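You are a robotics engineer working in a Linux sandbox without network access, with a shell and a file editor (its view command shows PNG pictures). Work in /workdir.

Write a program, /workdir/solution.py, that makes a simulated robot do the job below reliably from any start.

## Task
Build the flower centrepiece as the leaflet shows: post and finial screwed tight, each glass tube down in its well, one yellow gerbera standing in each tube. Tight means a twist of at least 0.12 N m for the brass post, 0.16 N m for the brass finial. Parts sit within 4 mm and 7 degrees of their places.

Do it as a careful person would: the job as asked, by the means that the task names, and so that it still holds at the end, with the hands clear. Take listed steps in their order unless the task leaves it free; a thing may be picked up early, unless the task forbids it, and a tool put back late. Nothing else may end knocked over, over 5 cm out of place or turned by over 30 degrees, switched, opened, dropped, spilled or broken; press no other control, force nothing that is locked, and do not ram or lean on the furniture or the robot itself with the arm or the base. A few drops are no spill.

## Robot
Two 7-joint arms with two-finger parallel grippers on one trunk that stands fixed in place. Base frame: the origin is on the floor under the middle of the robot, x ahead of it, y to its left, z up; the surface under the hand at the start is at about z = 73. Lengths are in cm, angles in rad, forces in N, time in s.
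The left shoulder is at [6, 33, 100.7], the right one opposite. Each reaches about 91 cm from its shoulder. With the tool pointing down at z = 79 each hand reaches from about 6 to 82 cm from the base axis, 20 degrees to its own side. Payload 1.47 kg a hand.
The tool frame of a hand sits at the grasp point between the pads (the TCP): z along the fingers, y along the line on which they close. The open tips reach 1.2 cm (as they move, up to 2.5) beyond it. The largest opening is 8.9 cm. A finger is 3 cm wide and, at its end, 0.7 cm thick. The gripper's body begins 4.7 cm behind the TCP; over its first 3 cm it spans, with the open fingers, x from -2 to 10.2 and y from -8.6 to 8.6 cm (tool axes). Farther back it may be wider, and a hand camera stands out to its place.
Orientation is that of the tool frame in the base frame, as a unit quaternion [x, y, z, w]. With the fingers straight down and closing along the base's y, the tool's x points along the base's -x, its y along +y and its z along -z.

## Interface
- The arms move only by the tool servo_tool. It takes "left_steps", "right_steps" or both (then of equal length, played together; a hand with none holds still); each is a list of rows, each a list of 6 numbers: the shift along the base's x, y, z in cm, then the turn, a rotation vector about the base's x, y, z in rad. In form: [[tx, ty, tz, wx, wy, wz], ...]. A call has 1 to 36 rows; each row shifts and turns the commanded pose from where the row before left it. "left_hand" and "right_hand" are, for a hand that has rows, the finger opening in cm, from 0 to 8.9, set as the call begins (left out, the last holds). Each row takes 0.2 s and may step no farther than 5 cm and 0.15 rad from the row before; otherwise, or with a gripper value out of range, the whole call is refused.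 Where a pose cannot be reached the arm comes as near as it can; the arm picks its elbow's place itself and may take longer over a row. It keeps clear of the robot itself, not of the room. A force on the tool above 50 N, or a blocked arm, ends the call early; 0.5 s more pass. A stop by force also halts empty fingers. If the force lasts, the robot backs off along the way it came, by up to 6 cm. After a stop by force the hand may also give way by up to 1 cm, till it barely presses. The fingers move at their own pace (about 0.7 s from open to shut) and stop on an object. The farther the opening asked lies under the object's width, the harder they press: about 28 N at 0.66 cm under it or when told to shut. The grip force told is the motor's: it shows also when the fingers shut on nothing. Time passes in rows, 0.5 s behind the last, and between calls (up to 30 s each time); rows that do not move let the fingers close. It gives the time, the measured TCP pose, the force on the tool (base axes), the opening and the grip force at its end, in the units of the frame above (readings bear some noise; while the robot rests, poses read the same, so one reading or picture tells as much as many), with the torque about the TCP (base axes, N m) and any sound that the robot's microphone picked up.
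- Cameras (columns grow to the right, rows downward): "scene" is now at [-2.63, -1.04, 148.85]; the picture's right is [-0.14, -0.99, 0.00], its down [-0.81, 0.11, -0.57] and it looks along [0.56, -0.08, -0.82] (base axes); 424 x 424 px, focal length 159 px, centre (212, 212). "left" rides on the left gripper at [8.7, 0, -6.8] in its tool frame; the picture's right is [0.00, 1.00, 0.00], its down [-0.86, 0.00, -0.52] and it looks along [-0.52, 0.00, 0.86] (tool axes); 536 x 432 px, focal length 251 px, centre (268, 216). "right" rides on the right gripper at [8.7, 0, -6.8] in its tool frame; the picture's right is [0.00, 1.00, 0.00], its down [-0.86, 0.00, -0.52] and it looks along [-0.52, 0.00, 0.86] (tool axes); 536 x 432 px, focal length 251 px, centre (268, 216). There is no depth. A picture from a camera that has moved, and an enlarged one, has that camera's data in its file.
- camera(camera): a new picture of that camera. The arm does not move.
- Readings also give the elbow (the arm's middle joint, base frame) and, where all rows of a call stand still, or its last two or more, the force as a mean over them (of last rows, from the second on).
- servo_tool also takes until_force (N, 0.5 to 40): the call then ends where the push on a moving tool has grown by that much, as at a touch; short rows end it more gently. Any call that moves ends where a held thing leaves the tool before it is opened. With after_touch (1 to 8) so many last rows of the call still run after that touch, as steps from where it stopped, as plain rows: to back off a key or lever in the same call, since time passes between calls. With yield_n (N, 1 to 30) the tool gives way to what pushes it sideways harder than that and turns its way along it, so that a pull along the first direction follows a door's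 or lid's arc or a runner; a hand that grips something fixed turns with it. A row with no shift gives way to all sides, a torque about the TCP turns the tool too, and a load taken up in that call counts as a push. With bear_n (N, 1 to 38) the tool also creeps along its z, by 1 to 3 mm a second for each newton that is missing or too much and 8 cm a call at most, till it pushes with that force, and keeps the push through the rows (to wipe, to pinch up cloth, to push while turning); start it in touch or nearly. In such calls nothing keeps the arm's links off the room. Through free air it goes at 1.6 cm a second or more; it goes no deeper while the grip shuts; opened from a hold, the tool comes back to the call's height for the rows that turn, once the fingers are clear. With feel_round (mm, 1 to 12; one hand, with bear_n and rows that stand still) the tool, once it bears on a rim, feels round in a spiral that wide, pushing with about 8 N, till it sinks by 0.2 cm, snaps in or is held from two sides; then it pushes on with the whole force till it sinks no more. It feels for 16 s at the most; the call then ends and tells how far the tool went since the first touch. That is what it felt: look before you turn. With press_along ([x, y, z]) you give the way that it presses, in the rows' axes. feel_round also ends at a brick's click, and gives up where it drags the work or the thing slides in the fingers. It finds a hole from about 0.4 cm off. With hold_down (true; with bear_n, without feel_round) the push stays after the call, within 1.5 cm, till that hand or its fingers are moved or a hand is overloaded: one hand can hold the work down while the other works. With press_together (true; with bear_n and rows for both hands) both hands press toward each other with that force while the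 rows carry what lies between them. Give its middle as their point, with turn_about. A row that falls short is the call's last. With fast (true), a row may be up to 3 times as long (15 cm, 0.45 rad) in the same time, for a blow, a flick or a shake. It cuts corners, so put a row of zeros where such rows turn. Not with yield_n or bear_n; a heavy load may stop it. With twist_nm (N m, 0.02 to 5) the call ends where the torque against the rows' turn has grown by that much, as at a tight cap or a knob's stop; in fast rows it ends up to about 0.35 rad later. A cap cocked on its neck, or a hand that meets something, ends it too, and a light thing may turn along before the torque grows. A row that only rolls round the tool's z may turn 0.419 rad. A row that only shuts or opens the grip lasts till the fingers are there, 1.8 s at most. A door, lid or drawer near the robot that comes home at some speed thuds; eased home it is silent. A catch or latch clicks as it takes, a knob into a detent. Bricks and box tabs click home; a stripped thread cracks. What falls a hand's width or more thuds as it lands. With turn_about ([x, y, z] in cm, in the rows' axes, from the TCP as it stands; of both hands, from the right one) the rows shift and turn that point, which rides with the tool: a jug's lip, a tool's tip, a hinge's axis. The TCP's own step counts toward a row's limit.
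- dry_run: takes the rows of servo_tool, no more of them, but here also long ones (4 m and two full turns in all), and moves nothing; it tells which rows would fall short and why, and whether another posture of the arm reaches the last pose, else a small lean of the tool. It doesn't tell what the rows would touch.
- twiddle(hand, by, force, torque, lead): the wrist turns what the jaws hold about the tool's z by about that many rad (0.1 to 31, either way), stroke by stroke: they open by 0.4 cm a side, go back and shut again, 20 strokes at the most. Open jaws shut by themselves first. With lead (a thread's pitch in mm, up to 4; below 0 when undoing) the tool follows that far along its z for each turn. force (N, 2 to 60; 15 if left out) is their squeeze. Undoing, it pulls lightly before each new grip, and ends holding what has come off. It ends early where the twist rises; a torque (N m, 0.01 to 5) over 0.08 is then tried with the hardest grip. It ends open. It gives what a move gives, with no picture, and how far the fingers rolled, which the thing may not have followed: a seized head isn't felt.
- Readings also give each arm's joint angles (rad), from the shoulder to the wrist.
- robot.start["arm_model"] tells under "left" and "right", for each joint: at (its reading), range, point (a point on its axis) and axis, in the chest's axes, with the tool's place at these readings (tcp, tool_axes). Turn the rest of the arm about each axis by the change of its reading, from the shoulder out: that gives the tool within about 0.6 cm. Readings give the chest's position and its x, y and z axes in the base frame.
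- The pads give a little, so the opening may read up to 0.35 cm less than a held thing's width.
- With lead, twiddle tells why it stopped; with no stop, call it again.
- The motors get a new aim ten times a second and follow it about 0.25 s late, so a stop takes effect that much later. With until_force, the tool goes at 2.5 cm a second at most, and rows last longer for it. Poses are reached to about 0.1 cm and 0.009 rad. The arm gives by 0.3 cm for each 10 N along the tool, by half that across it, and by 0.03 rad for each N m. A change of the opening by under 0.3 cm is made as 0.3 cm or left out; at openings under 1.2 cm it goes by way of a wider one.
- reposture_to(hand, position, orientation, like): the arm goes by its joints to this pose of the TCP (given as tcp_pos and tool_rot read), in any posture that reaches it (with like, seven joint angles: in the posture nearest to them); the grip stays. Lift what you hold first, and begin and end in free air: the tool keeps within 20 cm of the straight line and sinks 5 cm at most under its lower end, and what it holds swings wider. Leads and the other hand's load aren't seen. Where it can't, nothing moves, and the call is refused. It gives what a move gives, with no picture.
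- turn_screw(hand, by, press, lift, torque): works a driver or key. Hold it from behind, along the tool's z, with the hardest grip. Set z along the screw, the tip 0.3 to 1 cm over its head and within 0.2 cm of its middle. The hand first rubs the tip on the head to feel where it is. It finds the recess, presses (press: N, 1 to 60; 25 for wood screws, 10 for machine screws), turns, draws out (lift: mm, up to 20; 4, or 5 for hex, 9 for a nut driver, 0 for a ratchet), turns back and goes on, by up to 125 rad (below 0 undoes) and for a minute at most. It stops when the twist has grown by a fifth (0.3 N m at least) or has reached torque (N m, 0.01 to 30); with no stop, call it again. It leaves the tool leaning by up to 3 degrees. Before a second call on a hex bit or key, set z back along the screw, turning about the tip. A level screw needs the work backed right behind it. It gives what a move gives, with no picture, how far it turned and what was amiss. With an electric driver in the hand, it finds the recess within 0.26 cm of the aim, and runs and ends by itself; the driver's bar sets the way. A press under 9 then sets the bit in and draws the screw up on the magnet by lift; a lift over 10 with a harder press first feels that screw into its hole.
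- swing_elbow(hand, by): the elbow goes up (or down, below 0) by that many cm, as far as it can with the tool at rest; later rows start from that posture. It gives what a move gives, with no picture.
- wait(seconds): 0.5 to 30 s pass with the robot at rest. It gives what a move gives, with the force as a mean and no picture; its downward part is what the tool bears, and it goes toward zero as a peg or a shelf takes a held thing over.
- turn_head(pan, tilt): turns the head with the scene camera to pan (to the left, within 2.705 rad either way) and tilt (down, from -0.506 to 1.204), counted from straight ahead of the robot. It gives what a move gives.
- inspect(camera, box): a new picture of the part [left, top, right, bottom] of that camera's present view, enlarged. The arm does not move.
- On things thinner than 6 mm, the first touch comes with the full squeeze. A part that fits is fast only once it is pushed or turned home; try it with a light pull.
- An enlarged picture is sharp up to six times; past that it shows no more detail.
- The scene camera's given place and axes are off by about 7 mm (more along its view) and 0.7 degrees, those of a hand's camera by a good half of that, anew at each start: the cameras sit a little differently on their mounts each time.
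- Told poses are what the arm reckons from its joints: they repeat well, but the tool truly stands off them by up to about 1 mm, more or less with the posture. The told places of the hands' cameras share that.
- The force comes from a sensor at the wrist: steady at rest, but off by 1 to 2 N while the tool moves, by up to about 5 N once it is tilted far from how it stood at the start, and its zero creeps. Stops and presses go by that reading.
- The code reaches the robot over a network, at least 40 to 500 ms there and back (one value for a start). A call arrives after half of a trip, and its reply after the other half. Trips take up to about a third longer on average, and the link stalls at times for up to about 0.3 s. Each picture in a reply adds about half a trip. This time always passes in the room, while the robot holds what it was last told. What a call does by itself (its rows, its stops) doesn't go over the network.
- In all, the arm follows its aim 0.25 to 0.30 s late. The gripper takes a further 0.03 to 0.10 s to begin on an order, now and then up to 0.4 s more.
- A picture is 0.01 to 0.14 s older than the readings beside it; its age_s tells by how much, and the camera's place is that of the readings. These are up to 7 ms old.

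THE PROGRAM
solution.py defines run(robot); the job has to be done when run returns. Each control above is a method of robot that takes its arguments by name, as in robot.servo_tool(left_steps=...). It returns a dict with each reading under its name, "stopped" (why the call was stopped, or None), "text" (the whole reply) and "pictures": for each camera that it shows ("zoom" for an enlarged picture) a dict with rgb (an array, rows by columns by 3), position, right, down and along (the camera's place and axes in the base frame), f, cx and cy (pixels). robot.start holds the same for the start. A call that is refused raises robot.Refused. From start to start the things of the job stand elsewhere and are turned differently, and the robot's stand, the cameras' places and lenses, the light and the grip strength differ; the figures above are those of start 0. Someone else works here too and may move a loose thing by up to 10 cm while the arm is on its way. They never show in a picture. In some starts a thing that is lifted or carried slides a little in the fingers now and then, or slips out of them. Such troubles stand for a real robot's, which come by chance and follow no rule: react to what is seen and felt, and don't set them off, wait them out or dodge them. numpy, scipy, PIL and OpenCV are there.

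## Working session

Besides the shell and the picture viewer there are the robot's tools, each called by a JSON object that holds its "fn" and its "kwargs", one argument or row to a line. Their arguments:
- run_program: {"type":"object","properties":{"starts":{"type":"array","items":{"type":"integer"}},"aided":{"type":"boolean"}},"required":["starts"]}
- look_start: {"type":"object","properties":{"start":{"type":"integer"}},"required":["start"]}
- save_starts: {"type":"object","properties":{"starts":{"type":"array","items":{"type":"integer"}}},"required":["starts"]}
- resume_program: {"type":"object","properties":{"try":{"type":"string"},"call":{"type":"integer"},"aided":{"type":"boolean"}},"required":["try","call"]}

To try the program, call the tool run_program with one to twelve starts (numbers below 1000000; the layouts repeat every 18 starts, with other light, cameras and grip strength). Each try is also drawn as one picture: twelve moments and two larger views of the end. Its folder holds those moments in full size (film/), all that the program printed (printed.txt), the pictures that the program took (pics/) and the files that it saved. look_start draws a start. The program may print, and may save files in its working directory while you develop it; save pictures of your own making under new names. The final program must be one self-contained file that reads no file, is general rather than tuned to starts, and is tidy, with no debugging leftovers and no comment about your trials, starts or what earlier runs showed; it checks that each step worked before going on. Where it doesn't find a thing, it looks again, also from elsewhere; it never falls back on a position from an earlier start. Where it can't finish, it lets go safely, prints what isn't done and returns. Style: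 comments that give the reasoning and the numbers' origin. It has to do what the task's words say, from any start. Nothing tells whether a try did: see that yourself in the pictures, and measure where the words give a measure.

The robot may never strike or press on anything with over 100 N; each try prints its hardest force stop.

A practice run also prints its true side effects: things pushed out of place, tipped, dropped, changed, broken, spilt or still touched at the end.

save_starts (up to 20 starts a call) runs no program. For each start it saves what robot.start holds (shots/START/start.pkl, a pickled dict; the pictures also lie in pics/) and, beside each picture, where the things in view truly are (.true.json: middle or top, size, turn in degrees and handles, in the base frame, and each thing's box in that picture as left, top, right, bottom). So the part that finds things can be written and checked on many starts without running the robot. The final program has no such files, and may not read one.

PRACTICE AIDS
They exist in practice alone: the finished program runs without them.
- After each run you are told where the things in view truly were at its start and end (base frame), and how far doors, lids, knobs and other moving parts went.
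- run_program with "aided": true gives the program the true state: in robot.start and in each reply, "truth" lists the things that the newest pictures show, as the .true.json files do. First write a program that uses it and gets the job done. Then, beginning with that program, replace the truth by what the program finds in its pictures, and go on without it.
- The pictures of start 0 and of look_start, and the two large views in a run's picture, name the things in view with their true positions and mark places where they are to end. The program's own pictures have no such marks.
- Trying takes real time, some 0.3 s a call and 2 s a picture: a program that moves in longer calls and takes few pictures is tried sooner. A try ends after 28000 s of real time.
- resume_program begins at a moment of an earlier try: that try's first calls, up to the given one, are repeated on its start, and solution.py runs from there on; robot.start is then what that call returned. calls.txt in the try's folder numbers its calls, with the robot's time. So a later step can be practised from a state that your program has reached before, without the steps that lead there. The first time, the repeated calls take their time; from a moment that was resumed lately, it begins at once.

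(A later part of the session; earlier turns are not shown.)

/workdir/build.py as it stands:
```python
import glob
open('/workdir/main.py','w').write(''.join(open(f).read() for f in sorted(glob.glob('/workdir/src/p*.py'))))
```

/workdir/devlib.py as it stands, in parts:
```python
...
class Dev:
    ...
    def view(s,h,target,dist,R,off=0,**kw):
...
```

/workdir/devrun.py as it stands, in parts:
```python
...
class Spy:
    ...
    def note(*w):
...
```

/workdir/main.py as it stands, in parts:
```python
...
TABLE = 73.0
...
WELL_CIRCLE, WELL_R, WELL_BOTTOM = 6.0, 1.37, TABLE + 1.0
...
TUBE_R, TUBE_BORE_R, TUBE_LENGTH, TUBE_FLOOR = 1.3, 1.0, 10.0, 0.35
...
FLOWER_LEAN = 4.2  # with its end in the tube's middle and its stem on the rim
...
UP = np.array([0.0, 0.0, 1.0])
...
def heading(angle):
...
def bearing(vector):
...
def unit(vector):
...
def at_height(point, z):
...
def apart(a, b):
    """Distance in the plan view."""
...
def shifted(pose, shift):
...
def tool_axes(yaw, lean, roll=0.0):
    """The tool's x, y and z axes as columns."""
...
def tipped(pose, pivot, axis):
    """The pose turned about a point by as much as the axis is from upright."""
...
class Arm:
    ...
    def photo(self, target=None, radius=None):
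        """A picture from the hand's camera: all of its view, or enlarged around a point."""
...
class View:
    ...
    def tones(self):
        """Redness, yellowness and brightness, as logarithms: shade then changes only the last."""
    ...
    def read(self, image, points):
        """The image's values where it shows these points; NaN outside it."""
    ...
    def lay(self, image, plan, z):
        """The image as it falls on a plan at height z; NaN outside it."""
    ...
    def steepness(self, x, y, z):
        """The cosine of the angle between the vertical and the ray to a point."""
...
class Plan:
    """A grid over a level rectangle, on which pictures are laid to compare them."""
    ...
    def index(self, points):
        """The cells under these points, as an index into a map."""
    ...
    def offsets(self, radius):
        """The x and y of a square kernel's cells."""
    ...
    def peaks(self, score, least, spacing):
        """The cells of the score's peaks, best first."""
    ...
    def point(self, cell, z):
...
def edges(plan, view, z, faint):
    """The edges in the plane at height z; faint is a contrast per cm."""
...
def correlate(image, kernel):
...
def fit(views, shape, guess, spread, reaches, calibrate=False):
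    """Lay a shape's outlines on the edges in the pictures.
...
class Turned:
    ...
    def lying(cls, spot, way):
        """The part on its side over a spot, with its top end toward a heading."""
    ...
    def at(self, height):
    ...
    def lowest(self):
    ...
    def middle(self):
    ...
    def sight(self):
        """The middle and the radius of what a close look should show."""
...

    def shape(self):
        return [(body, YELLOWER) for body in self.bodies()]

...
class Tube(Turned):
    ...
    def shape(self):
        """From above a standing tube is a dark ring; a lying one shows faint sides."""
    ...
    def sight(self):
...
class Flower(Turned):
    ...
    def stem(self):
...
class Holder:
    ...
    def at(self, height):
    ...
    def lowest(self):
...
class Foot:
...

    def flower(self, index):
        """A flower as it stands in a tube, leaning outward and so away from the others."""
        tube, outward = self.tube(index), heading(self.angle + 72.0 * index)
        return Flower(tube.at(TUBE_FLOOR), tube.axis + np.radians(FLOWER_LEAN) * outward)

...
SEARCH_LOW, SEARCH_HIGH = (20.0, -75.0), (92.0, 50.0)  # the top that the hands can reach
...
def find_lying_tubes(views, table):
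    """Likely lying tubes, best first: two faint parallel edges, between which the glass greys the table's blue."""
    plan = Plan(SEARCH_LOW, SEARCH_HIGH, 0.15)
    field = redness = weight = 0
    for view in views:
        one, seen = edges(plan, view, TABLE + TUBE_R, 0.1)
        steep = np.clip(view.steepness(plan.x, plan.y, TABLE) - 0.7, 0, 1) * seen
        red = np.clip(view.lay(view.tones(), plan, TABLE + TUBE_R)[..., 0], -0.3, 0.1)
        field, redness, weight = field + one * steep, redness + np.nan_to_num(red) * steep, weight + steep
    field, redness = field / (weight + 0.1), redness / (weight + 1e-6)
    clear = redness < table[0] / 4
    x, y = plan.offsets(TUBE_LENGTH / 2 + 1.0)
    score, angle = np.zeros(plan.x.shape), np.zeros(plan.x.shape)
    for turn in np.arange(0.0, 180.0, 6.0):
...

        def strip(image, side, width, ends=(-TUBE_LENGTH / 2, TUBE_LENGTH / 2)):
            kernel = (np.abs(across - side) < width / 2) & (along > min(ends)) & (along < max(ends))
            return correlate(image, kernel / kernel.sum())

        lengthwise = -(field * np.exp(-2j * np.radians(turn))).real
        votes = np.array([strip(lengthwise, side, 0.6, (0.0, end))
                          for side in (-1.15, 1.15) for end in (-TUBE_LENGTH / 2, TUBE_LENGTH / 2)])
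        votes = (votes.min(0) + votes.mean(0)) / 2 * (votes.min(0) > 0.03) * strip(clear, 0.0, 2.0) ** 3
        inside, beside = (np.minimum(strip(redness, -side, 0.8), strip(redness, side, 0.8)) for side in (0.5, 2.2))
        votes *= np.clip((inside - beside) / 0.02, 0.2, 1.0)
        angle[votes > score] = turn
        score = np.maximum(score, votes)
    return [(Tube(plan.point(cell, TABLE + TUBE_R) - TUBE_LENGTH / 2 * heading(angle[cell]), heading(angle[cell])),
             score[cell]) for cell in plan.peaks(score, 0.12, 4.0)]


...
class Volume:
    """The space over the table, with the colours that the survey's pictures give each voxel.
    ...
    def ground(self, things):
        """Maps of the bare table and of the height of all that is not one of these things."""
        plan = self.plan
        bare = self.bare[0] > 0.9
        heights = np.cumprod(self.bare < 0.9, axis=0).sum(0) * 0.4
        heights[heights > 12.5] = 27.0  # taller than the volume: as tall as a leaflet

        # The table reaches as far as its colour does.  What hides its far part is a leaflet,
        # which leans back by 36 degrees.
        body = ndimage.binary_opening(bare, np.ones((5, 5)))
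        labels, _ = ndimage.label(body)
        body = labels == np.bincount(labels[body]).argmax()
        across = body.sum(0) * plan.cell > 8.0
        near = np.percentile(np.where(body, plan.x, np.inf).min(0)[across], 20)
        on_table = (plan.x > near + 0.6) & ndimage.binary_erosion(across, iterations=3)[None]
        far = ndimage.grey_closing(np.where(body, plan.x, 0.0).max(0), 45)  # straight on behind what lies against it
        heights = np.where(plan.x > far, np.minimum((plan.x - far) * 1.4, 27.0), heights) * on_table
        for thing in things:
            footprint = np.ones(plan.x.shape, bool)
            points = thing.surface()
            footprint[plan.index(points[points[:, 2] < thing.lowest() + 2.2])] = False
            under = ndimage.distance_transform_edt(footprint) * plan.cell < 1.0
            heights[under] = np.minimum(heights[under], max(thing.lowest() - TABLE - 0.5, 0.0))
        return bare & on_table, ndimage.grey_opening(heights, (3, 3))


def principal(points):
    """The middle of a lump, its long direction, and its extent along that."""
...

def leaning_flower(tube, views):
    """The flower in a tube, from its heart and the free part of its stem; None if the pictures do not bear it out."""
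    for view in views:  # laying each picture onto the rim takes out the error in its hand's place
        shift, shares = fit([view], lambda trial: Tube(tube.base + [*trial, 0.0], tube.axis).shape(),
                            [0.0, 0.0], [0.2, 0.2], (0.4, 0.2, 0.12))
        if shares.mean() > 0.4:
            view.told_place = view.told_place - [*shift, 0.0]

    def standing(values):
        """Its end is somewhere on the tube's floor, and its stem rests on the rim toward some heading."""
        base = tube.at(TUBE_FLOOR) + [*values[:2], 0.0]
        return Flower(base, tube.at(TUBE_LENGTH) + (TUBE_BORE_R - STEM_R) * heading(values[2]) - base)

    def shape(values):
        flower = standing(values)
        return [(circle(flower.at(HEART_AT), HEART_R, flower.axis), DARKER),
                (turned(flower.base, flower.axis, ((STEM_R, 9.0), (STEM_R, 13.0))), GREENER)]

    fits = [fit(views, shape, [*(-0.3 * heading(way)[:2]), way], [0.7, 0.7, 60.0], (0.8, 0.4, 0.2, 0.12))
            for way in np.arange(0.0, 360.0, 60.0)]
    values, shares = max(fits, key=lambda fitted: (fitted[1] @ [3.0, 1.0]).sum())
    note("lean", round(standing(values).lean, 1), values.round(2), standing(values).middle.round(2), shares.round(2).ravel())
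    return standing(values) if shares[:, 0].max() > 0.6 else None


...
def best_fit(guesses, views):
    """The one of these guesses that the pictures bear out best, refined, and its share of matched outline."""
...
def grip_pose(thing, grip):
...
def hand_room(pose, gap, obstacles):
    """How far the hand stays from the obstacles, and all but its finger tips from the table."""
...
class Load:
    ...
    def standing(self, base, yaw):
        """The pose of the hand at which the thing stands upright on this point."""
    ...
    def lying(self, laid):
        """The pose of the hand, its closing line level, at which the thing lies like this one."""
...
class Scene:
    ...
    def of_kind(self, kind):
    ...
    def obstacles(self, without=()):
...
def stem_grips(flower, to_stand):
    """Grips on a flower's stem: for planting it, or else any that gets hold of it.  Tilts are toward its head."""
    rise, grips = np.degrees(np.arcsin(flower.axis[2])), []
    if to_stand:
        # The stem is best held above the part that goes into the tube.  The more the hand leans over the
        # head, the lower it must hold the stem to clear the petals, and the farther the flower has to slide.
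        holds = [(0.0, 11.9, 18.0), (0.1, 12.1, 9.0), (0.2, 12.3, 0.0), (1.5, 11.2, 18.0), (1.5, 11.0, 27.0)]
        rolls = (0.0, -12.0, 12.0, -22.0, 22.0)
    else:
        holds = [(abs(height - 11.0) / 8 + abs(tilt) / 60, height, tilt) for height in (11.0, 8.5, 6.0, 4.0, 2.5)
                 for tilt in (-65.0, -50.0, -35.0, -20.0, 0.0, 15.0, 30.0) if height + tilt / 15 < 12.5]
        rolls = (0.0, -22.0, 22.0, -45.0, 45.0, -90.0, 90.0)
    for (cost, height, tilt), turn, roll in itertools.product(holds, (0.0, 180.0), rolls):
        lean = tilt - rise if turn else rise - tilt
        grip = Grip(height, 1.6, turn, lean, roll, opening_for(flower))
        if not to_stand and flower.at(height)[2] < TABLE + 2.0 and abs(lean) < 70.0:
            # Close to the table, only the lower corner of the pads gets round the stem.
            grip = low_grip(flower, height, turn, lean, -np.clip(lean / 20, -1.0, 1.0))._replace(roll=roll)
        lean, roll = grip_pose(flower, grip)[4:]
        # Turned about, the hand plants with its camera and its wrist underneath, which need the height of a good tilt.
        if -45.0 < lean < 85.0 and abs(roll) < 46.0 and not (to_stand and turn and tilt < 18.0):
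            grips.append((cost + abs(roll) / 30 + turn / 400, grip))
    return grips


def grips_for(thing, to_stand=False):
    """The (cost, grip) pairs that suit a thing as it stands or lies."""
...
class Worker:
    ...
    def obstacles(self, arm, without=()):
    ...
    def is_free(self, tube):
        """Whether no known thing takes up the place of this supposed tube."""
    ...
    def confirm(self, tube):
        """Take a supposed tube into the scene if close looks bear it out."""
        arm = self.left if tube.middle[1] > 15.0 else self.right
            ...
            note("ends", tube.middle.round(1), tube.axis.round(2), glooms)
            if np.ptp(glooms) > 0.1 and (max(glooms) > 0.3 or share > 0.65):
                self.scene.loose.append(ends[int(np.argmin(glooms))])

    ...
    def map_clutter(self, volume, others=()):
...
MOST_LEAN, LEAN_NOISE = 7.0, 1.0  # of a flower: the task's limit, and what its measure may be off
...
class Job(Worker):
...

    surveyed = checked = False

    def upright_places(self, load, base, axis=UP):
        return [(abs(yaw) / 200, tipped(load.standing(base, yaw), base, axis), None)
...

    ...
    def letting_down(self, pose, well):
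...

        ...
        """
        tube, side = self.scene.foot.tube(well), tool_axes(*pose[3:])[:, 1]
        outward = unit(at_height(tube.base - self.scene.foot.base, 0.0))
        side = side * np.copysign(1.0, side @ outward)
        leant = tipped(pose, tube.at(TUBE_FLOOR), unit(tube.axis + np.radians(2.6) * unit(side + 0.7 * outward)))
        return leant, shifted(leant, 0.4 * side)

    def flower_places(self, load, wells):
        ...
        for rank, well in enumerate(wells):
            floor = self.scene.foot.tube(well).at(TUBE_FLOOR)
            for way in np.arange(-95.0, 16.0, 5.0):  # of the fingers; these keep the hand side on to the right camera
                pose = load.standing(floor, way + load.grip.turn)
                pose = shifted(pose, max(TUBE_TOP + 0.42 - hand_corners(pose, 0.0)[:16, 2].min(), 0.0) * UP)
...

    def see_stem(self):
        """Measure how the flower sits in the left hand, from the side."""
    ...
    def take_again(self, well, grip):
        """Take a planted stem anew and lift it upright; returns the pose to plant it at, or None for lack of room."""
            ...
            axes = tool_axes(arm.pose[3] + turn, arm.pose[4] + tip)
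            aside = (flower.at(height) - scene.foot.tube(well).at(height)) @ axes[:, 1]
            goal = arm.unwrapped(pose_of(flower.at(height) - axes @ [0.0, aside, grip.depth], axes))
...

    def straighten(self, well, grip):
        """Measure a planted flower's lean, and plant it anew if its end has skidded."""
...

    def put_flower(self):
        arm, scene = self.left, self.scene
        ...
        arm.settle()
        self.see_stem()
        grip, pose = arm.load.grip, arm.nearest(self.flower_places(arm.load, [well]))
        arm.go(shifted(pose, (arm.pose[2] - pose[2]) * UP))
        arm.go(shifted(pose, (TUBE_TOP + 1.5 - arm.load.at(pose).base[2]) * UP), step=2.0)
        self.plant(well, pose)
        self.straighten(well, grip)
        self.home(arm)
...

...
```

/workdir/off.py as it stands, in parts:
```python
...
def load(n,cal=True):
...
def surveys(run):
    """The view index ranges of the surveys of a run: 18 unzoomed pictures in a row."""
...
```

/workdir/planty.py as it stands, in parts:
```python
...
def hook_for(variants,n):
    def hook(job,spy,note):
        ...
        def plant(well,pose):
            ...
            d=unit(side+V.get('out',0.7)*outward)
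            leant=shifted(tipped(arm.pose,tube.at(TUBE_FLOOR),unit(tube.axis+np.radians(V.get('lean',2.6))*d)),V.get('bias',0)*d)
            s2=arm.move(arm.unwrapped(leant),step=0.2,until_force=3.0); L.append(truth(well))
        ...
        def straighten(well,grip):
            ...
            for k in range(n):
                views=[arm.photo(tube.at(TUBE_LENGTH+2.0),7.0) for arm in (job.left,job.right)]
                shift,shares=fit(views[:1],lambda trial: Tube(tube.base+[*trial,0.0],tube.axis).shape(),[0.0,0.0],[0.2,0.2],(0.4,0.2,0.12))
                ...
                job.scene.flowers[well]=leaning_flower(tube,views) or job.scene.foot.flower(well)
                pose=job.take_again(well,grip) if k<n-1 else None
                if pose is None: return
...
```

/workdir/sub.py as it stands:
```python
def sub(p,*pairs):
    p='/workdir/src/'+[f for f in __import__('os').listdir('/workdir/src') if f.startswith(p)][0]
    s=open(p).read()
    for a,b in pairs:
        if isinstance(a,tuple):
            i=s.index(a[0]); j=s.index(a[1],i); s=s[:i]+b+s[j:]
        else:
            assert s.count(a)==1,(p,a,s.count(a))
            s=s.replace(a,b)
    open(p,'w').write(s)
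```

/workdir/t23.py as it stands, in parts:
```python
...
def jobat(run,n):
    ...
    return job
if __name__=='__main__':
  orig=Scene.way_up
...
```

{"fn": "resume_program", "kwargs": {
  "try": "067_start113",
  "call": 999,
  "aided": true
}}

```text
start 113: the program ran to its end; ended at 2825 s after 746 calls; force stops 0; side effects: none; picture: runs/069_start113/film.png
truly, at the start (base frame, cm): marble foot middle [54.7, -6.8, 74.5], turned -95.0 degrees; five-ring tube holder middle [63.0, -36.9, 73.8], turned 80.0 degrees; glass flower tube middle [35.4, -39.4, 78.0], turned -115.0 degrees; glass flower tube middle [69.1, -12.6, 78.0], turned 140.0 degrees; glass flower tube middle [49.5, -30.8, 78.0], turned 22.0 degrees; glass flower tube middle [71.6, -19.1, 78.0], turned -109.0 degrees; glass flower tube middle [69.6, 1.9, 78.0], turned 82.0 degrees; yellow silk gerbera middle [44.1, 17.1, 75.9], turned -74.0 degrees; yellow silk gerbera middle [49.5, 23.1, 75.9], turned 106.0 degrees; yellow silk gerbera middle [55.1, 17.2, 75.9], turned -74.0 degrees; yellow silk gerbera middle [60.5, 23.2, 75.9], turned 106.0 degrees; yellow silk gerbera middle [66.1, 17.2, 75.9], turned -74.0 degrees; brass post middle [41.2, -32.4, 74.1], turned -38.0 degrees; brass finial middle [43.4, -41.7, 74.4], turned 56.0 degrees; wooden tube stand middle [54.0, -22.8, 73.8], turned -90.0 degrees; wooden flower rest middle [55.0, 20.1, 74.6], turned -90.0 degrees
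truly, at the end (base frame, cm): marble foot middle [54.7, -6.8, 74.5], turned -96.0 degrees; five-ring tube holder middle [55.1, -6.3, 81.1], turned 48.0 degrees; glass flower tube middle [60.1, -9.2, 79.0], turned -111.0 degrees; glass flower tube middle [58.8, -2.3, 79.0], turned 140.0 degrees; glass flower tube middle [54.0, -12.7, 79.0], turned 18.0 degrees; glass flower tube middle [48.8, -7.9, 79.0], turned -107.0 degrees; glass flower tube middle [51.7, -1.5, 79.0], turned 71.0 degrees; yellow silk gerbera middle [54.1, -13.2, 82.5], turned -61.0 degrees; yellow silk gerbera middle [48.5, -8.3, 82.5], turned -57.0 degrees; yellow silk gerbera middle [60.7, -9.1, 82.6], turned -107.0 degrees; yellow silk gerbera middle [51.6, -1.0, 82.5], turned 6.0 degrees; yellow silk gerbera middle [58.9, -1.8, 82.5], turned 1.0 degrees; brass finial middle [54.7, -6.8, 83.3], turned 24.0 degrees; crank knob middle [42.5, 42.0, 74.7], turned -90.0 degrees; spinner crank middle [42.5, 51.9, 74.4], turned -90.0 degrees; brake button middle [41.5, 61.0, 74.2], turned -90.0 degrees
Not done: a flower upright (it leans by 7 degrees).
calls 1743 pictures 94 time 2824 cpu 28
```

```bash
cd /workdir; grep -E "RES" runs/069_start113/log.txt | sed -E 's/^#[0-9]+ t[0-9]+ v[0-9]+ RES //; s/g[01]\.[0-9]+//; s/AFTER //'
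```

```text
E w0 l73 dz0.20 - - t0(+0.3,-0.1) t3(+0.6,+0.1) t3(+0.6,+0.1) t4(+0.7,+0.1) t5(+0.2,+0.5) t8(+0.1,+0.5) 
G w0 l67 dz0.05 S - t1(+0.1,-0.2) t4(+0.6,-0.1) t6(+0.3,+0.4) t7(+0.5,+0.3) t6(+0.3,+0.4) t8(+0.3,+0.2) 
H w0 l64 dz-0.17 - - t0(-0.3,-0.1) t4(+0.4,+0.0) t5(+0.5,+0.1) t5(+0.5,+0.1) t5(+0.5,+0.1) t5(+0.5,+0.1) 
E w0 l64 dz0.03 - - t0(-0.2,-0.2) t3(+0.3,+0.0) t5(+0.5,+0.1) t5(+0.6,+0.1) t5(+0.6,+0.1) t5(+0.6,+0.1) 
G w0 l63 dz-0.02 - - t0(-0.2,-0.2) t4(+0.3,-0.1) t6(+0.4,+0.1) t7(+0.5,+0.2) t7(+0.5,+0.2) t7(+0.5,+0.2) 
H w0 l60 dz-0.20 - - t0(-0.2,-0.2) t5(+0.4,-0.1) t5(+0.5,-0.0) t5(+0.5,-0.0) t5(+0.5,-0.0) t5(+0.5,-0.0) 
E w0 l59 dz-0.01 - - t0(-0.1,-0.3) t3(+0.3,+0.0) t5(+0.5,+0.1) t6(+0.5,+0.1) t6(+0.5,+0.1) t8(+0.2,-0.3) 
G w0 l67 dz-0.05 - - t1(-0.2,-0.2) t4(+0.3,-0.1) t5(+0.4,-0.2) t6(+0.5,-0.1) t6(+0.5,-0.1) t6(+0.5,-0.1) 
H w0 l67 dz-0.12 - - t0(-0.2,-0.3) t5(+0.4,-0.2) t7(+0.5,-0.1) t7(+0.5,-0.1) t7(+0.5,-0.1) t7(+0.5,-0.1) 
E w0 l67 dz0.03 - - t0(-0.2,-0.2) t3(+0.4,-0.1) t4(+0.5,-0.0) t5(+0.6,+0.1) t5(+0.6,+0.1) t5(+0.6,+0.1) 
G w0 l66 dz-0.00 - - t0(-0.3,-0.1) t4(+0.2,-0.0) t5(+0.4,+0.1) t6(+0.5,+0.1) t6(+0.5,+0.1) t6(+0.5,+0.1) 
H w0 l65 dz-0.04 - - t0(-0.2,-0.2) t5(+0.4,-0.1) t8(+0.4,-0.1) t8(+0.4,-0.1) t8(+0.4,-0.1) t8(+0.4,-0.1) 
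E w0 l64 dz-0.03 - - t1(-0.1,-0.1) t3(+0.4,-0.1) t5(+0.5,+0.1) t6(+0.5,+0.1) t6(+0.5,+0.1) t6(+0.5,+0.1) 
G w2 l73 dz0.13 S - t1(-0.4,-0.0) t4(+0.2,-0.1) t6(+0.4,-0.1) t6(+0.6,-0.1) t6(+0.6,-0.1) t6(+0.6,-0.1) 
H w2 l67 dz-0.07 - S t0(-0.3,+0.0) t4(+0.2,+0.0) t5(+0.4,+0.0) t6(+0.5,-0.0) t7(+0.5,-0.0) t7(+0.5,-0.0) 
E w2 l66 dz-0.07 - - t0(-0.2,-0.1) t4(+0.3,-0.0) t6(+0.4,-0.1) t7(+0.5,-0.0) t7(+0.5,-0.0) t7(+0.5,-0.0) 
G w2 l66 dz-0.14 - - t1(-0.3,-0.2) t4(+0.3,-0.3) t7(+0.3,-0.1) t8(+0.5,-0.0) t8(+0.5,-0.0) t8(+0.5,-0.0) 
H w2 l67 dz-0.07 - - t0(-0.3,+0.0) t5(+0.5,-0.0) t7(+0.5,-0.0) t7(+0.5,-0.0) t7(+0.5,-0.0) t7(+0.5,-0.0) 
E w2 l67 dz-0.05 - - t0(-0.2,-0.1) t4(+0.3,-0.0) t5(+0.5,-0.0) t5(+0.6,+0.0) t5(+0.6,+0.0) t5(+0.6,+0.0) 
G w2 l67 dz-0.06 S - t1(-0.3,+0.0) t4(+0.4,+0.0) t7(+0.4,+0.0) t8(+0.5,-0.0) t8(+0.5,-0.0) t8(+0.5,-0.0) 
H w2 l67 dz-0.09 - - t0(-0.2,-0.2) t5(+0.5,-0.2) t7(+0.5,-0.0) t7(+0.5,-0.0) t7(+0.5,-0.0) t7(+0.5,-0.0) 
E w2 l69 dz0.01 - - t0(-0.2,-0.0) t3(+0.3,-0.0) t5(+0.5,-0.2) t5(+0.6,-0.1) t5(+0.6,-0.1) t5(+0.6,-0.1) 
G w2 l68 dz0.01 S - t0(-0.3,+0.0) t4(+0.2,+0.0) t6(+0.5,-0.0) t6(+0.5,-0.0) t6(+0.5,-0.0) t6(+0.5,-0.0) 
H w2 l69 dz-0.07 - S t1(-0.4,-0.0) t3(+0.1,+0.1) t5(+0.3,-0.3) t6(+0.3,-0.3) t7(+0.4,-0.4) t7(+0.4,-0.4) 
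E w2 l66 dz0.05 - - t0(-0.2,-0.1) t3(+0.3,-0.1) t5(+0.5,-0.2) t5(+0.6,-0.1) t5(+0.6,-0.1) t5(+0.6,-0.1) 
G w2 l66 dz0.00 - - t0(-0.2,-0.0) t4(+0.4,+0.0) t7(+0.5,-0.0) t7(+0.5,-0.0) t7(+0.5,-0.0) t7(+0.5,-0.0) 
H w1 l90 dz0.31 S - t0(+0.0,-0.1) t4(+0.6,+0.3) t4(+0.6,+0.3) t4(+0.6,+0.3) t4(+0.6,+0.3) t4(+0.6,+0.3) 
E w1 l90 dz0.02 - - t0(+0.0,-0.1) t3(+0.4,+0.1) t4(+0.6,+0.3) t4(+0.6,+0.3) t4(+0.6,+0.3) t4(+0.6,+0.3) 
G w1 l88 dz0.08 S - t1(-0.1,-0.1) t3(+0.3,+0.2) t5(+0.4,+0.3) t5(+0.4,+0.3) t5(+0.4,+0.3) t5(+0.4,+0.3) 
H w1 l87 dz0.00 - - t1(-0.0,-0.2) t5(+0.4,+0.0) t7(+0.3,+0.4) t7(+0.3,+0.4) t7(+0.3,+0.4) t7(+0.3,+0.4) 
E w1 l82 dz0.04 - - t0(+0.0,-0.1) t2(+0.4,+0.1) t4(+0.6,+0.3) t4(+0.6,+0.3) t4(+0.6,+0.3) t4(+0.6,+0.3) 
G w1 l80 dz-0.01 - - t0(+0.0,-0.1) t3(+0.3,+0.1) t6(+0.5,+0.2) t6(+0.5,+0.2) t6(+0.5,+0.2) t6(+0.5,+0.2) 
H w1 l78 dz0.02 S - t0(-0.1,-0.1) t4(+0.5,+0.1) t5(+0.5,+0.2) t5(+0.5,+0.2) t5(+0.5,+0.2) t5(+0.5,+0.2) 
E w1 l77 dz-0.02 - - t0(+0.0,-0.1) t3(+0.4,+0.2) t4(+0.6,+0.3) t4(+0.6,+0.3) t4(+0.6,+0.3) t4(+0.6,+0.3) 
G w1 l76 dz-0.10 - - t0(+0.0,-0.1) t3(+0.3,+0.1) t5(+0.6,+0.3) t5(+0.6,+0.3) t5(+0.6,+0.3) t5(+0.6,+0.3) 
H w1 l74 dz0.02 S - t0(-0.1,-0.1) t4(+0.5,+0.1) t4(+0.6,+0.3) t4(+0.6,+0.3) t4(+0.6,+0.3) t4(+0.6,+0.3) 
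E w1 l74 dz-0.04 - - t0(+0.0,+0.0) t2(+0.4,+0.1) t4(+0.6,+0.3) t4(+0.6,+0.3) t4(+0.6,+0.3) t4(+0.6,+0.3) 
G w1 l72 dz-0.05 - - t0(-0.1,-0.0) t3(+0.3,+0.2) t5(+0.4,+0.3) t5(+0.4,+0.3) t5(+0.4,+0.3) t5(+0.4,+0.3) 
H w1 l71 dz0.02 - - t0(+0.1,-0.2) t4(+0.5,+0.0) t6(+0.5,+0.2) t6(+0.5,+0.2) t6(+0.5,+0.2) t6(+0.5,+0.2) 
```

```bash
cd /workdir; python3 - <<'E'
import sys; sys.path.insert(0,'/workdir')
from sub import sub
sub('p4',(("    def flower(self, index):","    def shape(self):\n        \"\"\"The top's rim"),'''    def bed(self, index):
        """Where a stem's end belongs: plumb under the middle of its tube's rim.  From elsewhere it rolls round the rim."""
        return at_height(self.tube(index).at(TUBE_LENGTH), WELL_BOTTOM + TUBE_FLOOR)

    def flower(self, index):
        """A flower as it stands in a tube, leaning outward and so away from the others."""
        return Flower(self.bed(index), UP + np.radians(FLOWER_LEAN) * heading(self.angle + 72.0 * index))

'''))
sub('p5',(("def leaning_flower(tube, views):","    def standing(values):"),'''def rim_shift(tube, view, guess):
    """How far from its supposed place a picture shows a tube's rim; the guess if the rim is hidden."""
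    shift, shares = fit([view], lambda trial: Tube(tube.base + [*trial, 0.0], tube.axis).shape(),
                        guess[:2], [0.2, 0.2], (0.4, 0.2, 0.12))
    note("rim", view.arm.side, shift.round(2), shares.round(2))
    return np.r_[shift, 0.0] if shares.mean() > 0.4 else guess


def leaning_flower(tube, views):
    """The flower in a tube, from its heart and the free part of its stem; None if the pictures do not bear it out."""

'''),
("""            heights[under] = np.minimum(heights[under], max(thing.lowest() - TABLE - 0.5, 0.0))
""","""            heights[under] = np.minimum(heights[under], max(thing.lowest() - TABLE - 0.5, 0.0))
            if isinstance(thing, Holder):  # its spokes hide what it has fallen on, which cannot be higher than they
                under = np.hypot(plan.x - thing.base[0], plan.y - thing.base[1]) < WELL_CIRCLE
                heights[under] = np.minimum(heights[under], max(thing.base[2] - TABLE - 1.0, 0.0))
"""))
sub('p8',("""    surveyed = checked = False
""","""    surveyed = checked = False
    skew = np.zeros(3)  # how far the left camera sees a tube from where the right one does
"""),
("""        tube, side = self.scene.foot.tube(well), tool_axes(*pose[3:])[:, 1]
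        outward = unit(at_height(tube.base - self.scene.foot.base, 0.0))
""","""        bed, side = self.scene.foot.bed(well), tool_axes(*pose[3:])[:, 1]
        outward = unit(at_height(bed - self.scene.foot.base, 0.0))
"""),
("tipped(pose, tube.at(TUBE_FLOOR), unit(tube.axis + np.radians(2.6)","tipped(pose, bed, unit(UP + np.radians(2.6)"),
("""            floor = self.scene.foot.tube(well).at(TUBE_FLOOR)
""",""),
("load.standing(floor, way + load.grip.turn)","load.standing(self.scene.foot.bed(well), way + load.grip.turn)"),
("(flower.at(height) - scene.foot.tube(well).at(height)) @ axes[:, 1]","(flower.at(height) - scene.foot.bed(well)) @ axes[:, 1]"),
(("    def straighten(self, well, grip):","    def put_flower(self):"),'''    def see_flower(self, well):
        """Measure a planted flower with both cameras, and take its tube's place as the left one sees it."""
        foot = self.scene.foot
        left, right = (arm.photo(foot.tube(well).at(TUBE_LENGTH + 2.0), 7.0) for arm in (self.left, self.right))
        shift = rim_shift(foot.tube(well), left, np.zeros(3))
        self.skew = shift - rim_shift(foot.tube(well), right, -self.skew)
        foot.base, right.told_place = foot.base + shift, right.told_place + self.skew
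        self.scene.flowers[well] = leaning_flower(foot.tube(well), [left, right]) or foot.flower(well)
        return self.scene.flowers[well]

    def straighten(self, well, grip):
        """Plant a flower anew for as long as its end skids."""
        for tries_left in reversed(range(5)):
            askew = self.see_flower(well).lean > MOST_LEAN - LEAN_NOISE
            pose = self.take_again(well, grip) if askew and tries_left else None
            if pose is None:
                return
            self.plant(well, pose)

'''),
("""        self.see_stem()
        grip, pose =""","""        self.see_stem()
        # The right camera sees both stem and rim, but it can't tell how far away the fingers hold the stem.
        tube, side = scene.foot.tube(well), arm.axes[:, 1]
        shift = rim_shift(tube, self.right.photo(*tube.sight()), np.zeros(3)) + (self.skew @ side) * side
        scene.foot.base = scene.foot.base + at_height(shift, 0.0)
        grip, pose ="""))
sub('p7',("""            if np.ptp(glooms) > 0.1 and (max(glooms) > 0.3 or share > 0.65):
""","""            if np.ptp(glooms) > 0.1 and (share > 0.65 or max(glooms) > 0.3 and (share > 0.55 or min(glooms) < 0.2)):
"""))
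s=open('planty.py').read()
a=s.index("                views=[arm.photo"); b=s.index("                pose=job.take_again")
s=s[:a]+"                job.see_flower(well)\n"+s[b:]
s=s.replace("tipped(arm.pose,tube.at(TUBE_FLOOR),unit(tube.axis+","tipped(arm.pose,job.scene.foot.bed(well),unit(UP+")
open('planty.py','w').write(s)
E
python3 build.py; sed -n 1,60p src/p2*.py | grep -n told_place; cat > solution.py <<'E'
import sys; sys.path.insert(0,'/workdir')
import devrun, planty
V=[('E',{}),('G',dict(lean=3.3,go=0.3,dz=-0.2)),('H',dict(lean=3.8,go=0.2))]
def run(robot): devrun.run(robot,hook=planty.hook_for(V,13),resume=('067_start113',999))
E
```

```text
14:        self.told_place = picture["position"] - arm.offset
22:        return (self.told_place + mount[:3] @ self.told_axes,
42:            pixels = self.project((corners - CAMERA_AT) @ to_base + self.told_place)
```

{"fn": "resume_program", "kwargs": {
  "try": "067_start113",
  "call": 999,
  "aided": true
}}

```text
start 113: the program ran to its end; ended at 2776 s after 709 calls; force stops 0; side effects: none; picture: runs/070_start113/film.png
truly, at the start (base frame, cm): marble foot middle [54.7, -6.8, 74.5], turned -95.0 degrees; five-ring tube holder middle [63.0, -36.9, 73.8], turned 80.0 degrees; glass flower tube middle [35.4, -39.4, 78.0], turned -115.0 degrees; glass flower tube middle [69.1, -12.6, 78.0], turned 140.0 degrees; glass flower tube middle [49.5, -30.8, 78.0], turned 22.0 degrees; glass flower tube middle [71.6, -19.1, 78.0], turned -109.0 degrees; glass flower tube middle [69.6, 1.9, 78.0], turned 82.0 degrees; yellow silk gerbera middle [44.1, 17.1, 75.9], turned -74.0 degrees; yellow silk gerbera middle [49.5, 23.1, 75.9], turned 106.0 degrees; yellow silk gerbera middle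 [55.1, 17.2, 75.9], turned -74.0 degrees; yellow silk gerbera middle [60.5, 23.2, 75.9], turned 106.0 degrees; yellow silk gerbera middle [66.1, 17.2, 75.9], turned -74.0 degrees; brass post middle [41.2, -32.4, 74.1], turned -38.0 degrees; brass finial middle [43.4, -41.7, 74.4], turned 56.0 degrees; wooden tube stand middle [54.0, -22.8, 73.8], turned -90.0 degrees; wooden flower rest middle [55.0, 20.1, 74.6], turned -90.0 degrees
truly, at the end (base frame, cm): marble foot middle [54.7, -6.8, 74.5], turned -96.0 degrees; five-ring tube holder middle [55.1, -6.3, 81.1], turned 48.0 degrees; glass flower tube middle [60.1, -9.2, 79.0], turned -111.0 degrees; glass flower tube middle [58.8, -2.3, 79.0], turned 139.0 degrees; glass flower tube middle [54.0, -12.7, 79.0], turned 18.0 degrees; glass flower tube middle [48.8, -7.9, 79.0], turned -107.0 degrees; glass flower tube middle [51.7, -1.5, 79.0], turned 69.0 degrees; yellow silk gerbera middle [54.1, -13.2, 82.5], turned -61.0 degrees; yellow silk gerbera middle [48.4, -8.3, 82.6], turned -56.0 degrees; yellow silk gerbera middle [60.7, -9.1, 82.6], turned -106.0 degrees; yellow silk gerbera middle [51.7, -0.9, 82.6], turned 8.0 degrees; yellow silk gerbera middle [59.1, -1.9, 82.6], turned -61.0 degrees; brass finial middle [54.7, -6.8, 83.3], turned 24.0 degrees; crank knob middle [42.5, 42.0, 74.7], turned -90.0 degrees; spinner crank middle [42.5, 51.9, 74.4], turned -90.0 degrees; brake button middle [41.5, 61.0, 74.2], turned -90.0 degrees
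The centrepiece is built.
calls 1706 pictures 97 time 2776 cpu 30
```

```bash
cd /workdir; grep -E "RES" runs/070_start113/log.txt | sed -E 's/^#[0-9]+ t[0-9]+ v[0-9]+ RES //; s/g[01]\.[0-9]+//; s/AFTER //' | awk '{print $1,$2,$3,$5,$6,$7,$9,$12}'; grep rim runs/070_start113/log.txt | head -7; grep -A8 Trace runs/070_start113/log.txt
```

```text
E w0 l73 S - t0(+0.2,-0.0) t3(+0.6,+0.1) t3(+0.6,+0.2)
G w0 l72 S - t0(+0.0,-0.1) t4(+0.6,+0.0) t4(+0.6,+0.0)
H w0 l71 - - t0(+0.0,-0.1) t4(+0.6,+0.0) t4(+0.6,+0.0)
E w0 l71 - - t0(+0.0,+0.0) t3(+0.6,+0.1) t3(+0.6,+0.1)
G w0 l71 - - t0(+0.0,-0.1) t5(+0.5,+0.1) t5(+0.5,+0.1)
H w0 l69 - - t0(+0.0,+0.0) t4(+0.5,+0.1) t4(+0.5,+0.1)
E w0 l69 - - t0(-0.1,-0.0) t5(+0.5,+0.1) t5(+0.5,+0.1)
G w0 l68 - S t0(+0.0,+0.0) t4(+0.5,+0.2) t5(+0.5,+0.2)
H w0 l67 - - t0(-0.1,-0.1) t4(+0.5,-0.1) t4(+0.5,-0.1)
E w0 l66 - - t0(-0.1,+0.0) t4(+0.5,+0.1) t4(+0.5,+0.1)
G w0 l66 S - t0(-0.1,-0.2) t4(+0.5,+0.1) t4(+0.5,+0.1)
H w0 l66 - - t0(-0.1,-0.1) t4(+0.4,-0.0) t4(+0.4,-0.0)
E w0 l66 - - t0(+0.0,+0.0) t4(+0.5,+0.2) t4(+0.5,+0.1)
G w2 l72 S - t0(+0.1,-0.0) t4(+0.6,-0.0) t4(+0.6,-0.0)
H w2 l74 - - t0(+0.1,+0.1) t4(+0.6,-0.1) t4(+0.6,-0.1)
E w2 l74 - S t0(-0.1,-0.1) t4(+0.4,-0.2) t4(+0.5,-0.2)
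G w2 l67 - - t1(+0.0,+0.1) t4(+0.6,-0.1) t4(+0.6,-0.1)
H w2 l66 - - t0(+0.0,+0.0) t4(+0.5,-0.2) t4(+0.5,-0.2)
E w2 l66 - - t0(+0.0,+0.0) t5(+0.5,-0.2) t5(+0.5,-0.2)
G w2 l64 - - t0(+0.1,+0.1) t4(+0.6,-0.1) t4(+0.6,-0.1)
H w2 l63 - - t0(+0.1,-0.1) t5(+0.6,+0.2) t5(+0.6,+0.2)
E w2 l67 - - t0(+0.0,+0.0) t4(+0.6,-0.1) t4(+0.6,-0.1)
G w2 l66 - - t0(+0.0,+0.1) t4(+0.6,-0.1) t4(+0.6,-0.1)
H w2 l66 - - t0(-0.1,-0.1) t4(+0.5,-0.2) t4(+0.5,-0.2)
E w2 l65 - - t0(+0.0,+0.0) t4(+0.5,-0.3) t4(+0.5,-0.3)
G w2 l64 - - t0(+0.0,+0.1) t4(+0.6,-0.1) t4(+0.6,-0.1)
H w1 l90 S - t0(+0.2,+0.1) t4(+0.6,+0.3) t4(+0.6,+0.2)
E w1 l90 - - t0(+0.1,+0.0) t3(+0.6,+0.2) t3(+0.6,+0.2)
G w1 l90 - - t0(+0.0,+0.0) t4(+0.6,+0.2) t4(+0.6,+0.2)
H w1 l90 - - t0(-0.0,+0.1) t4(+0.6,+0.3) t4(+0.6,+0.3)
E w1 l90 - - t0(-0.1,+0.1) t4(+0.5,+0.2) t4(+0.6,+0.3)
G w1 l89 S - t0(+0.0,+0.0) t4(+0.6,+0.3) t4(+0.6,+0.3)
H w1 l90 - - t0(-0.1,-0.0) t4(+0.6,+0.2) t4(+0.6,+0.2)
E w1 l90 - - t0(-0.0,+0.1) t4(+0.4,+0.3) t4(+0.4,+0.3)
G w1 l89 S - t0(-0.0,+0.1) t4(+0.6,+0.3) t4(+0.6,+0.3)
H w1 l90 - - t0(+0.0,+0.0) t4(+0.6,+0.2) t4(+0.6,+0.2)
E w1 l89 - - t0(-0.0,+0.1) t3(+0.6,+0.3) t3(+0.6,+0.3)
G w1 l90 S - t0(-0.1,-0.0) t4(+0.5,+0.1) t4(+0.5,+0.1)
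H w1 l90 - - t0(-0.1,-0.0) t4(+0.6,+0.2) t4(+0.6,+0.2)
#1023 t1826 v5 rim right [ 0.15 -0.12] [[1.   0.98]] 
#1035 t1845 v7 rim left [-0.08 -0.24] [[0.8  0.62]] 
#1035 t1845 v7 rim right [ 0. -0.] [[0.92 0.92]] 
#1051 t1868 v9 rim left [0.02 0.  ] [[0.83 0.68]] 
#1051 t1868 v9 rim right [0.08 0.24] [[0.94 0.9 ]] 
#1068 t1890 v11 rim left [-0.    0.02] [[0.93 0.77]] 
#1068 t1890 v11 rim right [0.06 0.23] [[0.92 0.9 ]] 
```

```bash
cd /workdir; python3 - <<'E'
import sys; sys.path.insert(0,'/workdir')
from sub import sub
sub('p8',("np.radians(2.6) * unit(side","np.radians(3.3) * unit(side"),("shifted(leant, 0.4 * side)","shifted(leant, 0.3 * side)"),
("So it is leant half the way in the grip, and the rest of the way against one loosened finger.","So it is leant most of the way in the grip, and the rest of the way against one loosened finger."))
E
python3 build.py; cat > t37.py <<'E'
from t23 import *
for run,n in (('067_start112',610),('067_start115',485)):
    job=jobat('runs/'+run,n); sc=job.scene
    get,D,S=surveys(run); i,j=S[-1]; V=[get(k) for k in range(i,j)]
    job.map_clutter(Volume(V,job.table))
    th=sc.of_kind(Holder)[0]; print(S,th.base,th.axis,th.angle)
    arm=job.right; ob=job.obstacles(arm,[th])
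    out=[]
    for c,g in grips_for(th):
        p=grip_pose(th,g); r=hand_room(p,g.opening,ob)
        out.append((round(float(r),2),float(g.turn),g.lean))
    print(sorted(out)[::-1][:6])
job=jobat('runs/067_start117',1238); get,D,S=surveys('067_start117'); i,j=S[-1]; V=[get(k) for k in range(i,j)]
for t,s in find_lying_tubes(V,job.table)[:12]: print(t.middle.round(1),round(bearing(t.axis)),round(s,2))
E
python3 t37.py
```

```text
[(0, 18), (35, 53), (82, 100), (106, 124)] [ 50.889 -29.419  74.435] [ 0.122 -0.193  0.974] 54.780933816686144
[(1.5, 165.0, 6.0), (1.5, 165.0, 0.0), (1.5, 150.0, 6.0), (1.5, 150.0, 0.0), (1.5, 135.0, 6.0), (1.5, 135.0, 0.0)]
[(0, 18), (43, 61), (72, 90)] [ 63.795 -42.635  74.685] [-0.053 -0.248  0.967] 6.411138230226865
[(1.5, 165.0, 6.0), (1.5, 165.0, 0.0), (1.5, 150.0, 6.0), (1.5, 150.0, 0.0), (1.5, 135.0, 6.0), (1.5, 135.0, 0.0)]
[26.9  0.  74.3] 96 0.27
[37.7 45.2 74.3] 96 0.23
[ 77.3 -29.5  74.3] 174 0.22
[ 29.7 -38.8  74.3] 84 0.17
[28.1 -3.9 74.3] 102 0.16
[47.7 38.6 74.3] 102 0.16
[ 80.9 -31.3  74.3] 156 0.15
[47.1 43.1 74.3] 102 0.14
[ 39.8 -51.6  74.3] 0 0.14
[ 86.6 -33.6  74.3] 162 0.14
[78.2 15.8 74.3] 0 0.13
[ 43.8 -51.7  74.3] 0 0.13
```

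```bash
cd /workdir; cat > t37.py <<'E'
from t23 import *
import inspect
src=inspect.getsource(find_lying_tubes)
job=jobat('runs/067_start117',1238); get,D,S=surveys('067_start117'); i,j=S[-1]; V=[get(k) for k in range(i,j)]
job.scene.loose=job.scene.of_kind(Flower)
for name,rep in (('noclear',[(" * strip(clear, 0.0, 2.0) ** 3","")]),('noclear,nored',[(" * strip(clear, 0.0, 2.0) ** 3",""),("0.02, 0.2, 1.0","0.02, 1.0, 1.0")]),
   ('noclear z2',[(" * strip(clear, 0.0, 2.0) ** 3",""),("TABLE + TUBE_R","TABLE + 2.0")])):
    s=src
    for a,b in rep: assert a in s; s=s.replace(a,b)
    ns=dict(main.__dict__); exec(s.replace('0.12, 4.0','0.03, 4.0'),ns)
    L=[(t,s) for t,s in ns['find_lying_tubes'](V,job.table) if job.is_free(t)]
    print(name,[(k,t.middle.round(1)[:2].tolist(),round(bearing(t.axis)),round(s,2)) for k,(t,s) in enumerate(L) if k<4 or apart(t.middle,(52.1,-28))<3 or apart(t.middle,(28.5,-40.8))<3])
v=get(263)
for turn in (84,70,60,50):
  for sl in (0,-2,2):
    t=Tube.lying(np.array([29.7,-38.8,73.]),turn); t=Tube(t.at(sl),t.axis); f,sh=best_fit([t],[v]); print(turn,sl,f.middle.round(1),round(bearing(f.axis)),round(sh,2))
E
python3 t37.py
```

```text
noclear [(0, [28.4, -40.8], 66, np.float64(0.56)), (1, [27.5, 45.0], 90, np.float64(0.45)), (2, [79.4, 44.9], 6, np.float64(0.41)), (3, [27.5, 41.0], 90, np.float64(0.4))]
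noclear,nored [(0, [28.4, -40.8], 66, np.float64(0.56)), (1, [27.5, 45.0], 90, np.float64(0.45)), (2, [79.4, 44.9], 6, np.float64(0.41)), (3, [27.5, 41.0], 90, np.float64(0.4))]
noclear z2 [(0, [28.5, -40.9], 66, np.float64(0.53)), (1, [27.6, 43.2], 90, np.float64(0.5)), (2, [27.6, 38.6], 90, np.float64(0.44)), (3, [79.4, 44.9], 6, np.float64(0.42)), (8, [52.1, -28.6], 90, np.float64(0.39))]
84 0 [ 29.7 -38.8  74.3] 84 0.0
84 -2 [ 29.5 -40.8  74.3] 84 0.0
84 2 [ 29.9 -36.8  74.3] 84 0.0
70 0 [ 29.7 -38.8  74.3] 70 0.0
70 -2 [ 29.  -40.7  74.3] 70 0.0
70 2 [ 30.4 -36.9  74.3] 70 0.0
60 0 [ 29.7 -38.8  74.3] 60 0.0
60 -2 [ 28.7 -40.5  74.3] 60 0.0
60 2 [ 30.7 -37.1  74.3] 60 0.0
50 0 [ 29.7 -38.8  74.3] 50 0.0
50 -2 [ 28.4 -40.3  74.3] 50 0.0
50 2 [ 31.  -37.3  74.3] 50 0.0
```

```bash
cd /workdir; cat > t37.py <<'E'
from t23 import *
import inspect
src=inspect.getsource(find_lying_tubes)
job=jobat('runs/067_start117',1238); get,D,S=surveys('067_start117'); i,j=S[-1]; V=[get(k) for k in range(i,j)]
job.scene.loose=job.scene.of_kind(Flower)
for e in ('1','0.5'):
  for z in ('1.3','2.0','3.1'):
    s=src.replace("2.0) ** 3","2.0).clip(0) ** "+e).replace("TABLE + TUBE_R","TABLE + "+z)
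    ns=dict(main.__dict__); exec(s,ns); t0=time.time()
    L=[(t,s) for t,s in ns['find_lying_tubes'](V,job.table) if job.is_free(t)]
    print(e,z,'%.1fs'%(time.time()-t0),' '.join('(%.0f,%.0f)%d:%.2f'%(*t.middle[:2],bearing(t.axis),s) for k,(t,s) in enumerate(L) if k<7))
v=get(264)
for turn in (84,66):
  for sl in (0,-2,2):
    t=Tube.lying(np.array([28.4,-40.8,73.]),turn); t=Tube(t.at(sl),t.axis); f,sh=best_fit([t],[v]); print(turn,sl,f.middle.round(1),round(bearing(f.axis)),round(sh,2))
E
python3 t37.py
```

```text
1 1.3 4.4s (27,-0)90:0.32 (29,-41)66:0.26 (38,46)90:0.26 (76,-29)168:0.25 (45,-52)0:0.23 (50,-52)0:0.23 (41,-52)0:0.23
1 2.0 4.6s (28,-0)90:0.30 (42,-51)0:0.29 (46,-52)0:0.29 (66,-52)0:0.29 (59,-51)0:0.29 (51,-51)0:0.28 (38,-51)0:0.28
1 3.1 4.5s (70,-51)0:0.37 (66,-51)0:0.37 (47,-51)0:0.36 (51,-51)0:0.36 (42,-51)0:0.36 (59,-51)0:0.36 (74,-51)0:0.35
0.5 1.3 4.5s (29,-41)66:0.37 (27,-0)90:0.35 (48,-52)0:0.29 (65,-52)0:0.29 (42,-52)0:0.29 (52,-52)0:0.28 (57,-52)0:0.28
0.5 2.0 4.6s (29,-41)66:0.35 (28,-0)90:0.34 (66,-52)0:0.33 (47,-52)0:0.32 (51,-52)0:0.32 (42,-52)0:0.32 (70,-52)0:0.32
0.5 3.1 4.6s (68,-52)0:0.39 (72,-52)0:0.38 (48,-52)0:0.36 (43,-51)0:0.36 (63,-52)0:0.36 (76,-52)0:0.36 (59,-51)0:0.36
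84 0 [ 28.4 -40.8  74.3] 76 0.26
84 -2 [ 27.6 -42.9  74.3] 68 0.36
84 2 [ 28.8 -38.9  74.3] 77 0.15
66 0 [ 28.5 -40.8  74.3] 64 0.52
66 -2 [ 27.6 -42.7  74.3] 64 0.44
66 2 [ 29.4 -38.5  74.3] 66 0.31
```

```bash
cd /workdir; cat > t38.py <<'E'
from t23 import *
import multiprocessing as mp
def new_find(views, table, rise):
    plan = Plan(SEARCH_LOW, SEARCH_HIGH, 0.15); z=TABLE+TUBE_R+rise
    field = redness = weight = 0
    for view in views:
        one, seen = edges(plan, view, z, 0.1)
        steep = np.clip(view.steepness(plan.x, plan.y, TABLE) - 0.7, 0, 1) * seen
        red = np.clip(view.lay(view.tones(), plan, z)[..., 0], -0.3, 0.1)
        field, redness, weight = field + one * steep, redness + np.nan_to_num(red) * steep, weight + steep
    field, redness = field / (weight + 0.1), redness / (weight + 1e-6)
    clear = redness < table[0] / 4
    x, y = plan.offsets(TUBE_LENGTH / 2 + 5.0)
    es=(3,1,0); score, angle = np.zeros((3,*plan.x.shape)), np.zeros((3,*plan.x.shape))
    for turn in np.arange(0.0, 180.0, 6.0):
        cos, sin = heading(turn)[:2]
        along, across = x * cos + y * sin, y * cos - x * sin
        def strip(image, side, width, ends=(-TUBE_LENGTH / 2, TUBE_LENGTH / 2)):
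            kernel = (np.abs(across - side) < width / 2) & (along > min(ends)) & (along < max(ends))
            return correlate(image, kernel / kernel.sum())
        lengthwise = -(field * np.exp(-2j * np.radians(turn))).real
        votes = np.array([strip(lengthwise, side, 0.6, (0.0, end)) for side in (-1.15, 1.15) for end in (-TUBE_LENGTH / 2, TUBE_LENGTH / 2)])
        beyond = np.array([[strip(lengthwise, side, 0.6, (end*6.0, end*10.0)) for side in (-1.15, 1.15)] for end in (-1,1)])
        beyond = ((beyond.min(1)+beyond.mean(1))/2).max(0).clip(0)
        votes = ((votes.min(0) + votes.mean(0)) / 2 - beyond) * (votes.min(0) > 0.03)
        inside, beside = (np.minimum(strip(redness, -side, 0.8), strip(redness, side, 0.8)) for side in (0.5, 2.2))
        votes *= np.clip((inside - beside) / 0.02, 0.2, 1.0)
        c=strip(clear, 0.0, 2.0)
        for k,e in enumerate(es):
            v=votes*c**e; angle[k][v > score[k]] = turn; score[k] = np.maximum(score[k], v)
    return [[(plan.point(cell,z),angle[k][cell],score[k][cell]) for cell in plan.peaks(score[k], 0.08, 4.0)] for k in range(3)]
def one(case):
    run,v,T=case
    try:
        get,D,S=surveys(run); i,j=[s for s in S if s[1]<=v][-1]; V=[get(k) for k in range(i,j)]
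    except Exception as e: return None
    old=[(t.middle,bearing(t.axis),s) for t,s in find_lying_tubes(V,D['table'])]
    return case,old,[new_find(V,D['table'],r) for r in (0,0.8,1.8)]
cases=[('067_start117',260,[[52.1,-28,75],[28.5,-40.8,74.3]])]; seen=set()
for f in sorted(glob.glob('runs/0[3-6]*/log.txt')):
    for l in open(f):
        m=re.search(r' v(\d+) ends \[(.*?)\] \[.*?\] \[(.*)\] TRUE \[(.*?)\].*tilt (\d+)',l)
        if m:
            p=np.array(m[2].split(),float); t=np.array(m[4].split(','),float)
            if apart(p,t)<2.5 and int(m[5])>45 and tuple(t) not in seen: seen.add(tuple(t)); cases.append((f.split('/')[1],int(m[1]),[t]))
print(len(cases))
if __name__=='__main__':
    R=[r for r in mp.get_context('fork').Pool(2).map(one,cases,1) if r]; pickle.dump(R,open('t38.pkl','wb'))
E
timeout 570 python3 t38.py; cat > t39.py <<'E'
import pickle,numpy as np
R=pickle.load(open('t38.pkl','rb'))
def s(L,T):
    L=sorted(L,key=lambda c:-c[2]); out=[]
    for t in T:
        k=[i for i,c in enumerate(L) if np.hypot(*(c[0][:2]-t[:2]))<2.5]
        out.append('%d:%.2f/%.1f'%(k[0],L[k[0]][2],np.hypot(*(L[k[0]][0][:2]-t[:2]))) if k else '-')
    junk=[c for c in L if all(np.hypot(*(c[0][:2]-t[:2]))>4.5 for t in T)]
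    return '%-16s'%(','.join(out))+(' j%.2f'%junk[0][2] if junk else ' j0   ')
for (run,v,T),old,new in R:
    T=np.array(T); print(run[:13].ljust(13),s(old,T),'|',s(new[0][0],T),'|',s(new[0][1],T),'|',s(new[0][1]+new[1][1]+new[2][1],T))
E
python3 t39.py
```

```text
7
067_start117  -,3:0.17/2.3     j0.27 | -,9:0.10/1.2     j0.23 | 4:0.15/0.8,2:0.23/0.5 j0.26 | 19:0.15/0.8,2:0.23/0.5 j0.26
035_start46   0:0.50/0.1       j0.29 | 0:0.50/0.4       j0.26 | 0:0.50/0.4       j0.26 | 0:0.50/0.4       j0.26
035_start46   0:0.52/0.2       j0.22 | 0:0.51/0.2       j0.20 | 0:0.51/0.0       j0.25 | 0:0.51/0.0       j0.25
035_start55   0:0.43/0.2       j0.24 | 0:0.43/0.2       j0.19 | 0:0.44/0.2       j0.20 | 0:0.44/0.2       j0.22
053_start66   0:0.34/2.4       j0.15 | 0:0.33/2.4       j0.13 | 0:0.35/1.8       j0.21 | 0:0.35/1.8       j0.24
061_start88   0:0.36/1.0       j0.21 | 0:0.33/1.4       j0.21 | 0:0.33/1.4       j0.24 | 0:0.33/1.4       j0.24
065_start88   0:0.32/0.9       j0.25 | 1:0.20/0.3       j0.21 | 0:0.31/0.3       j0.24 | 0:0.32/0.4       j0.24
```

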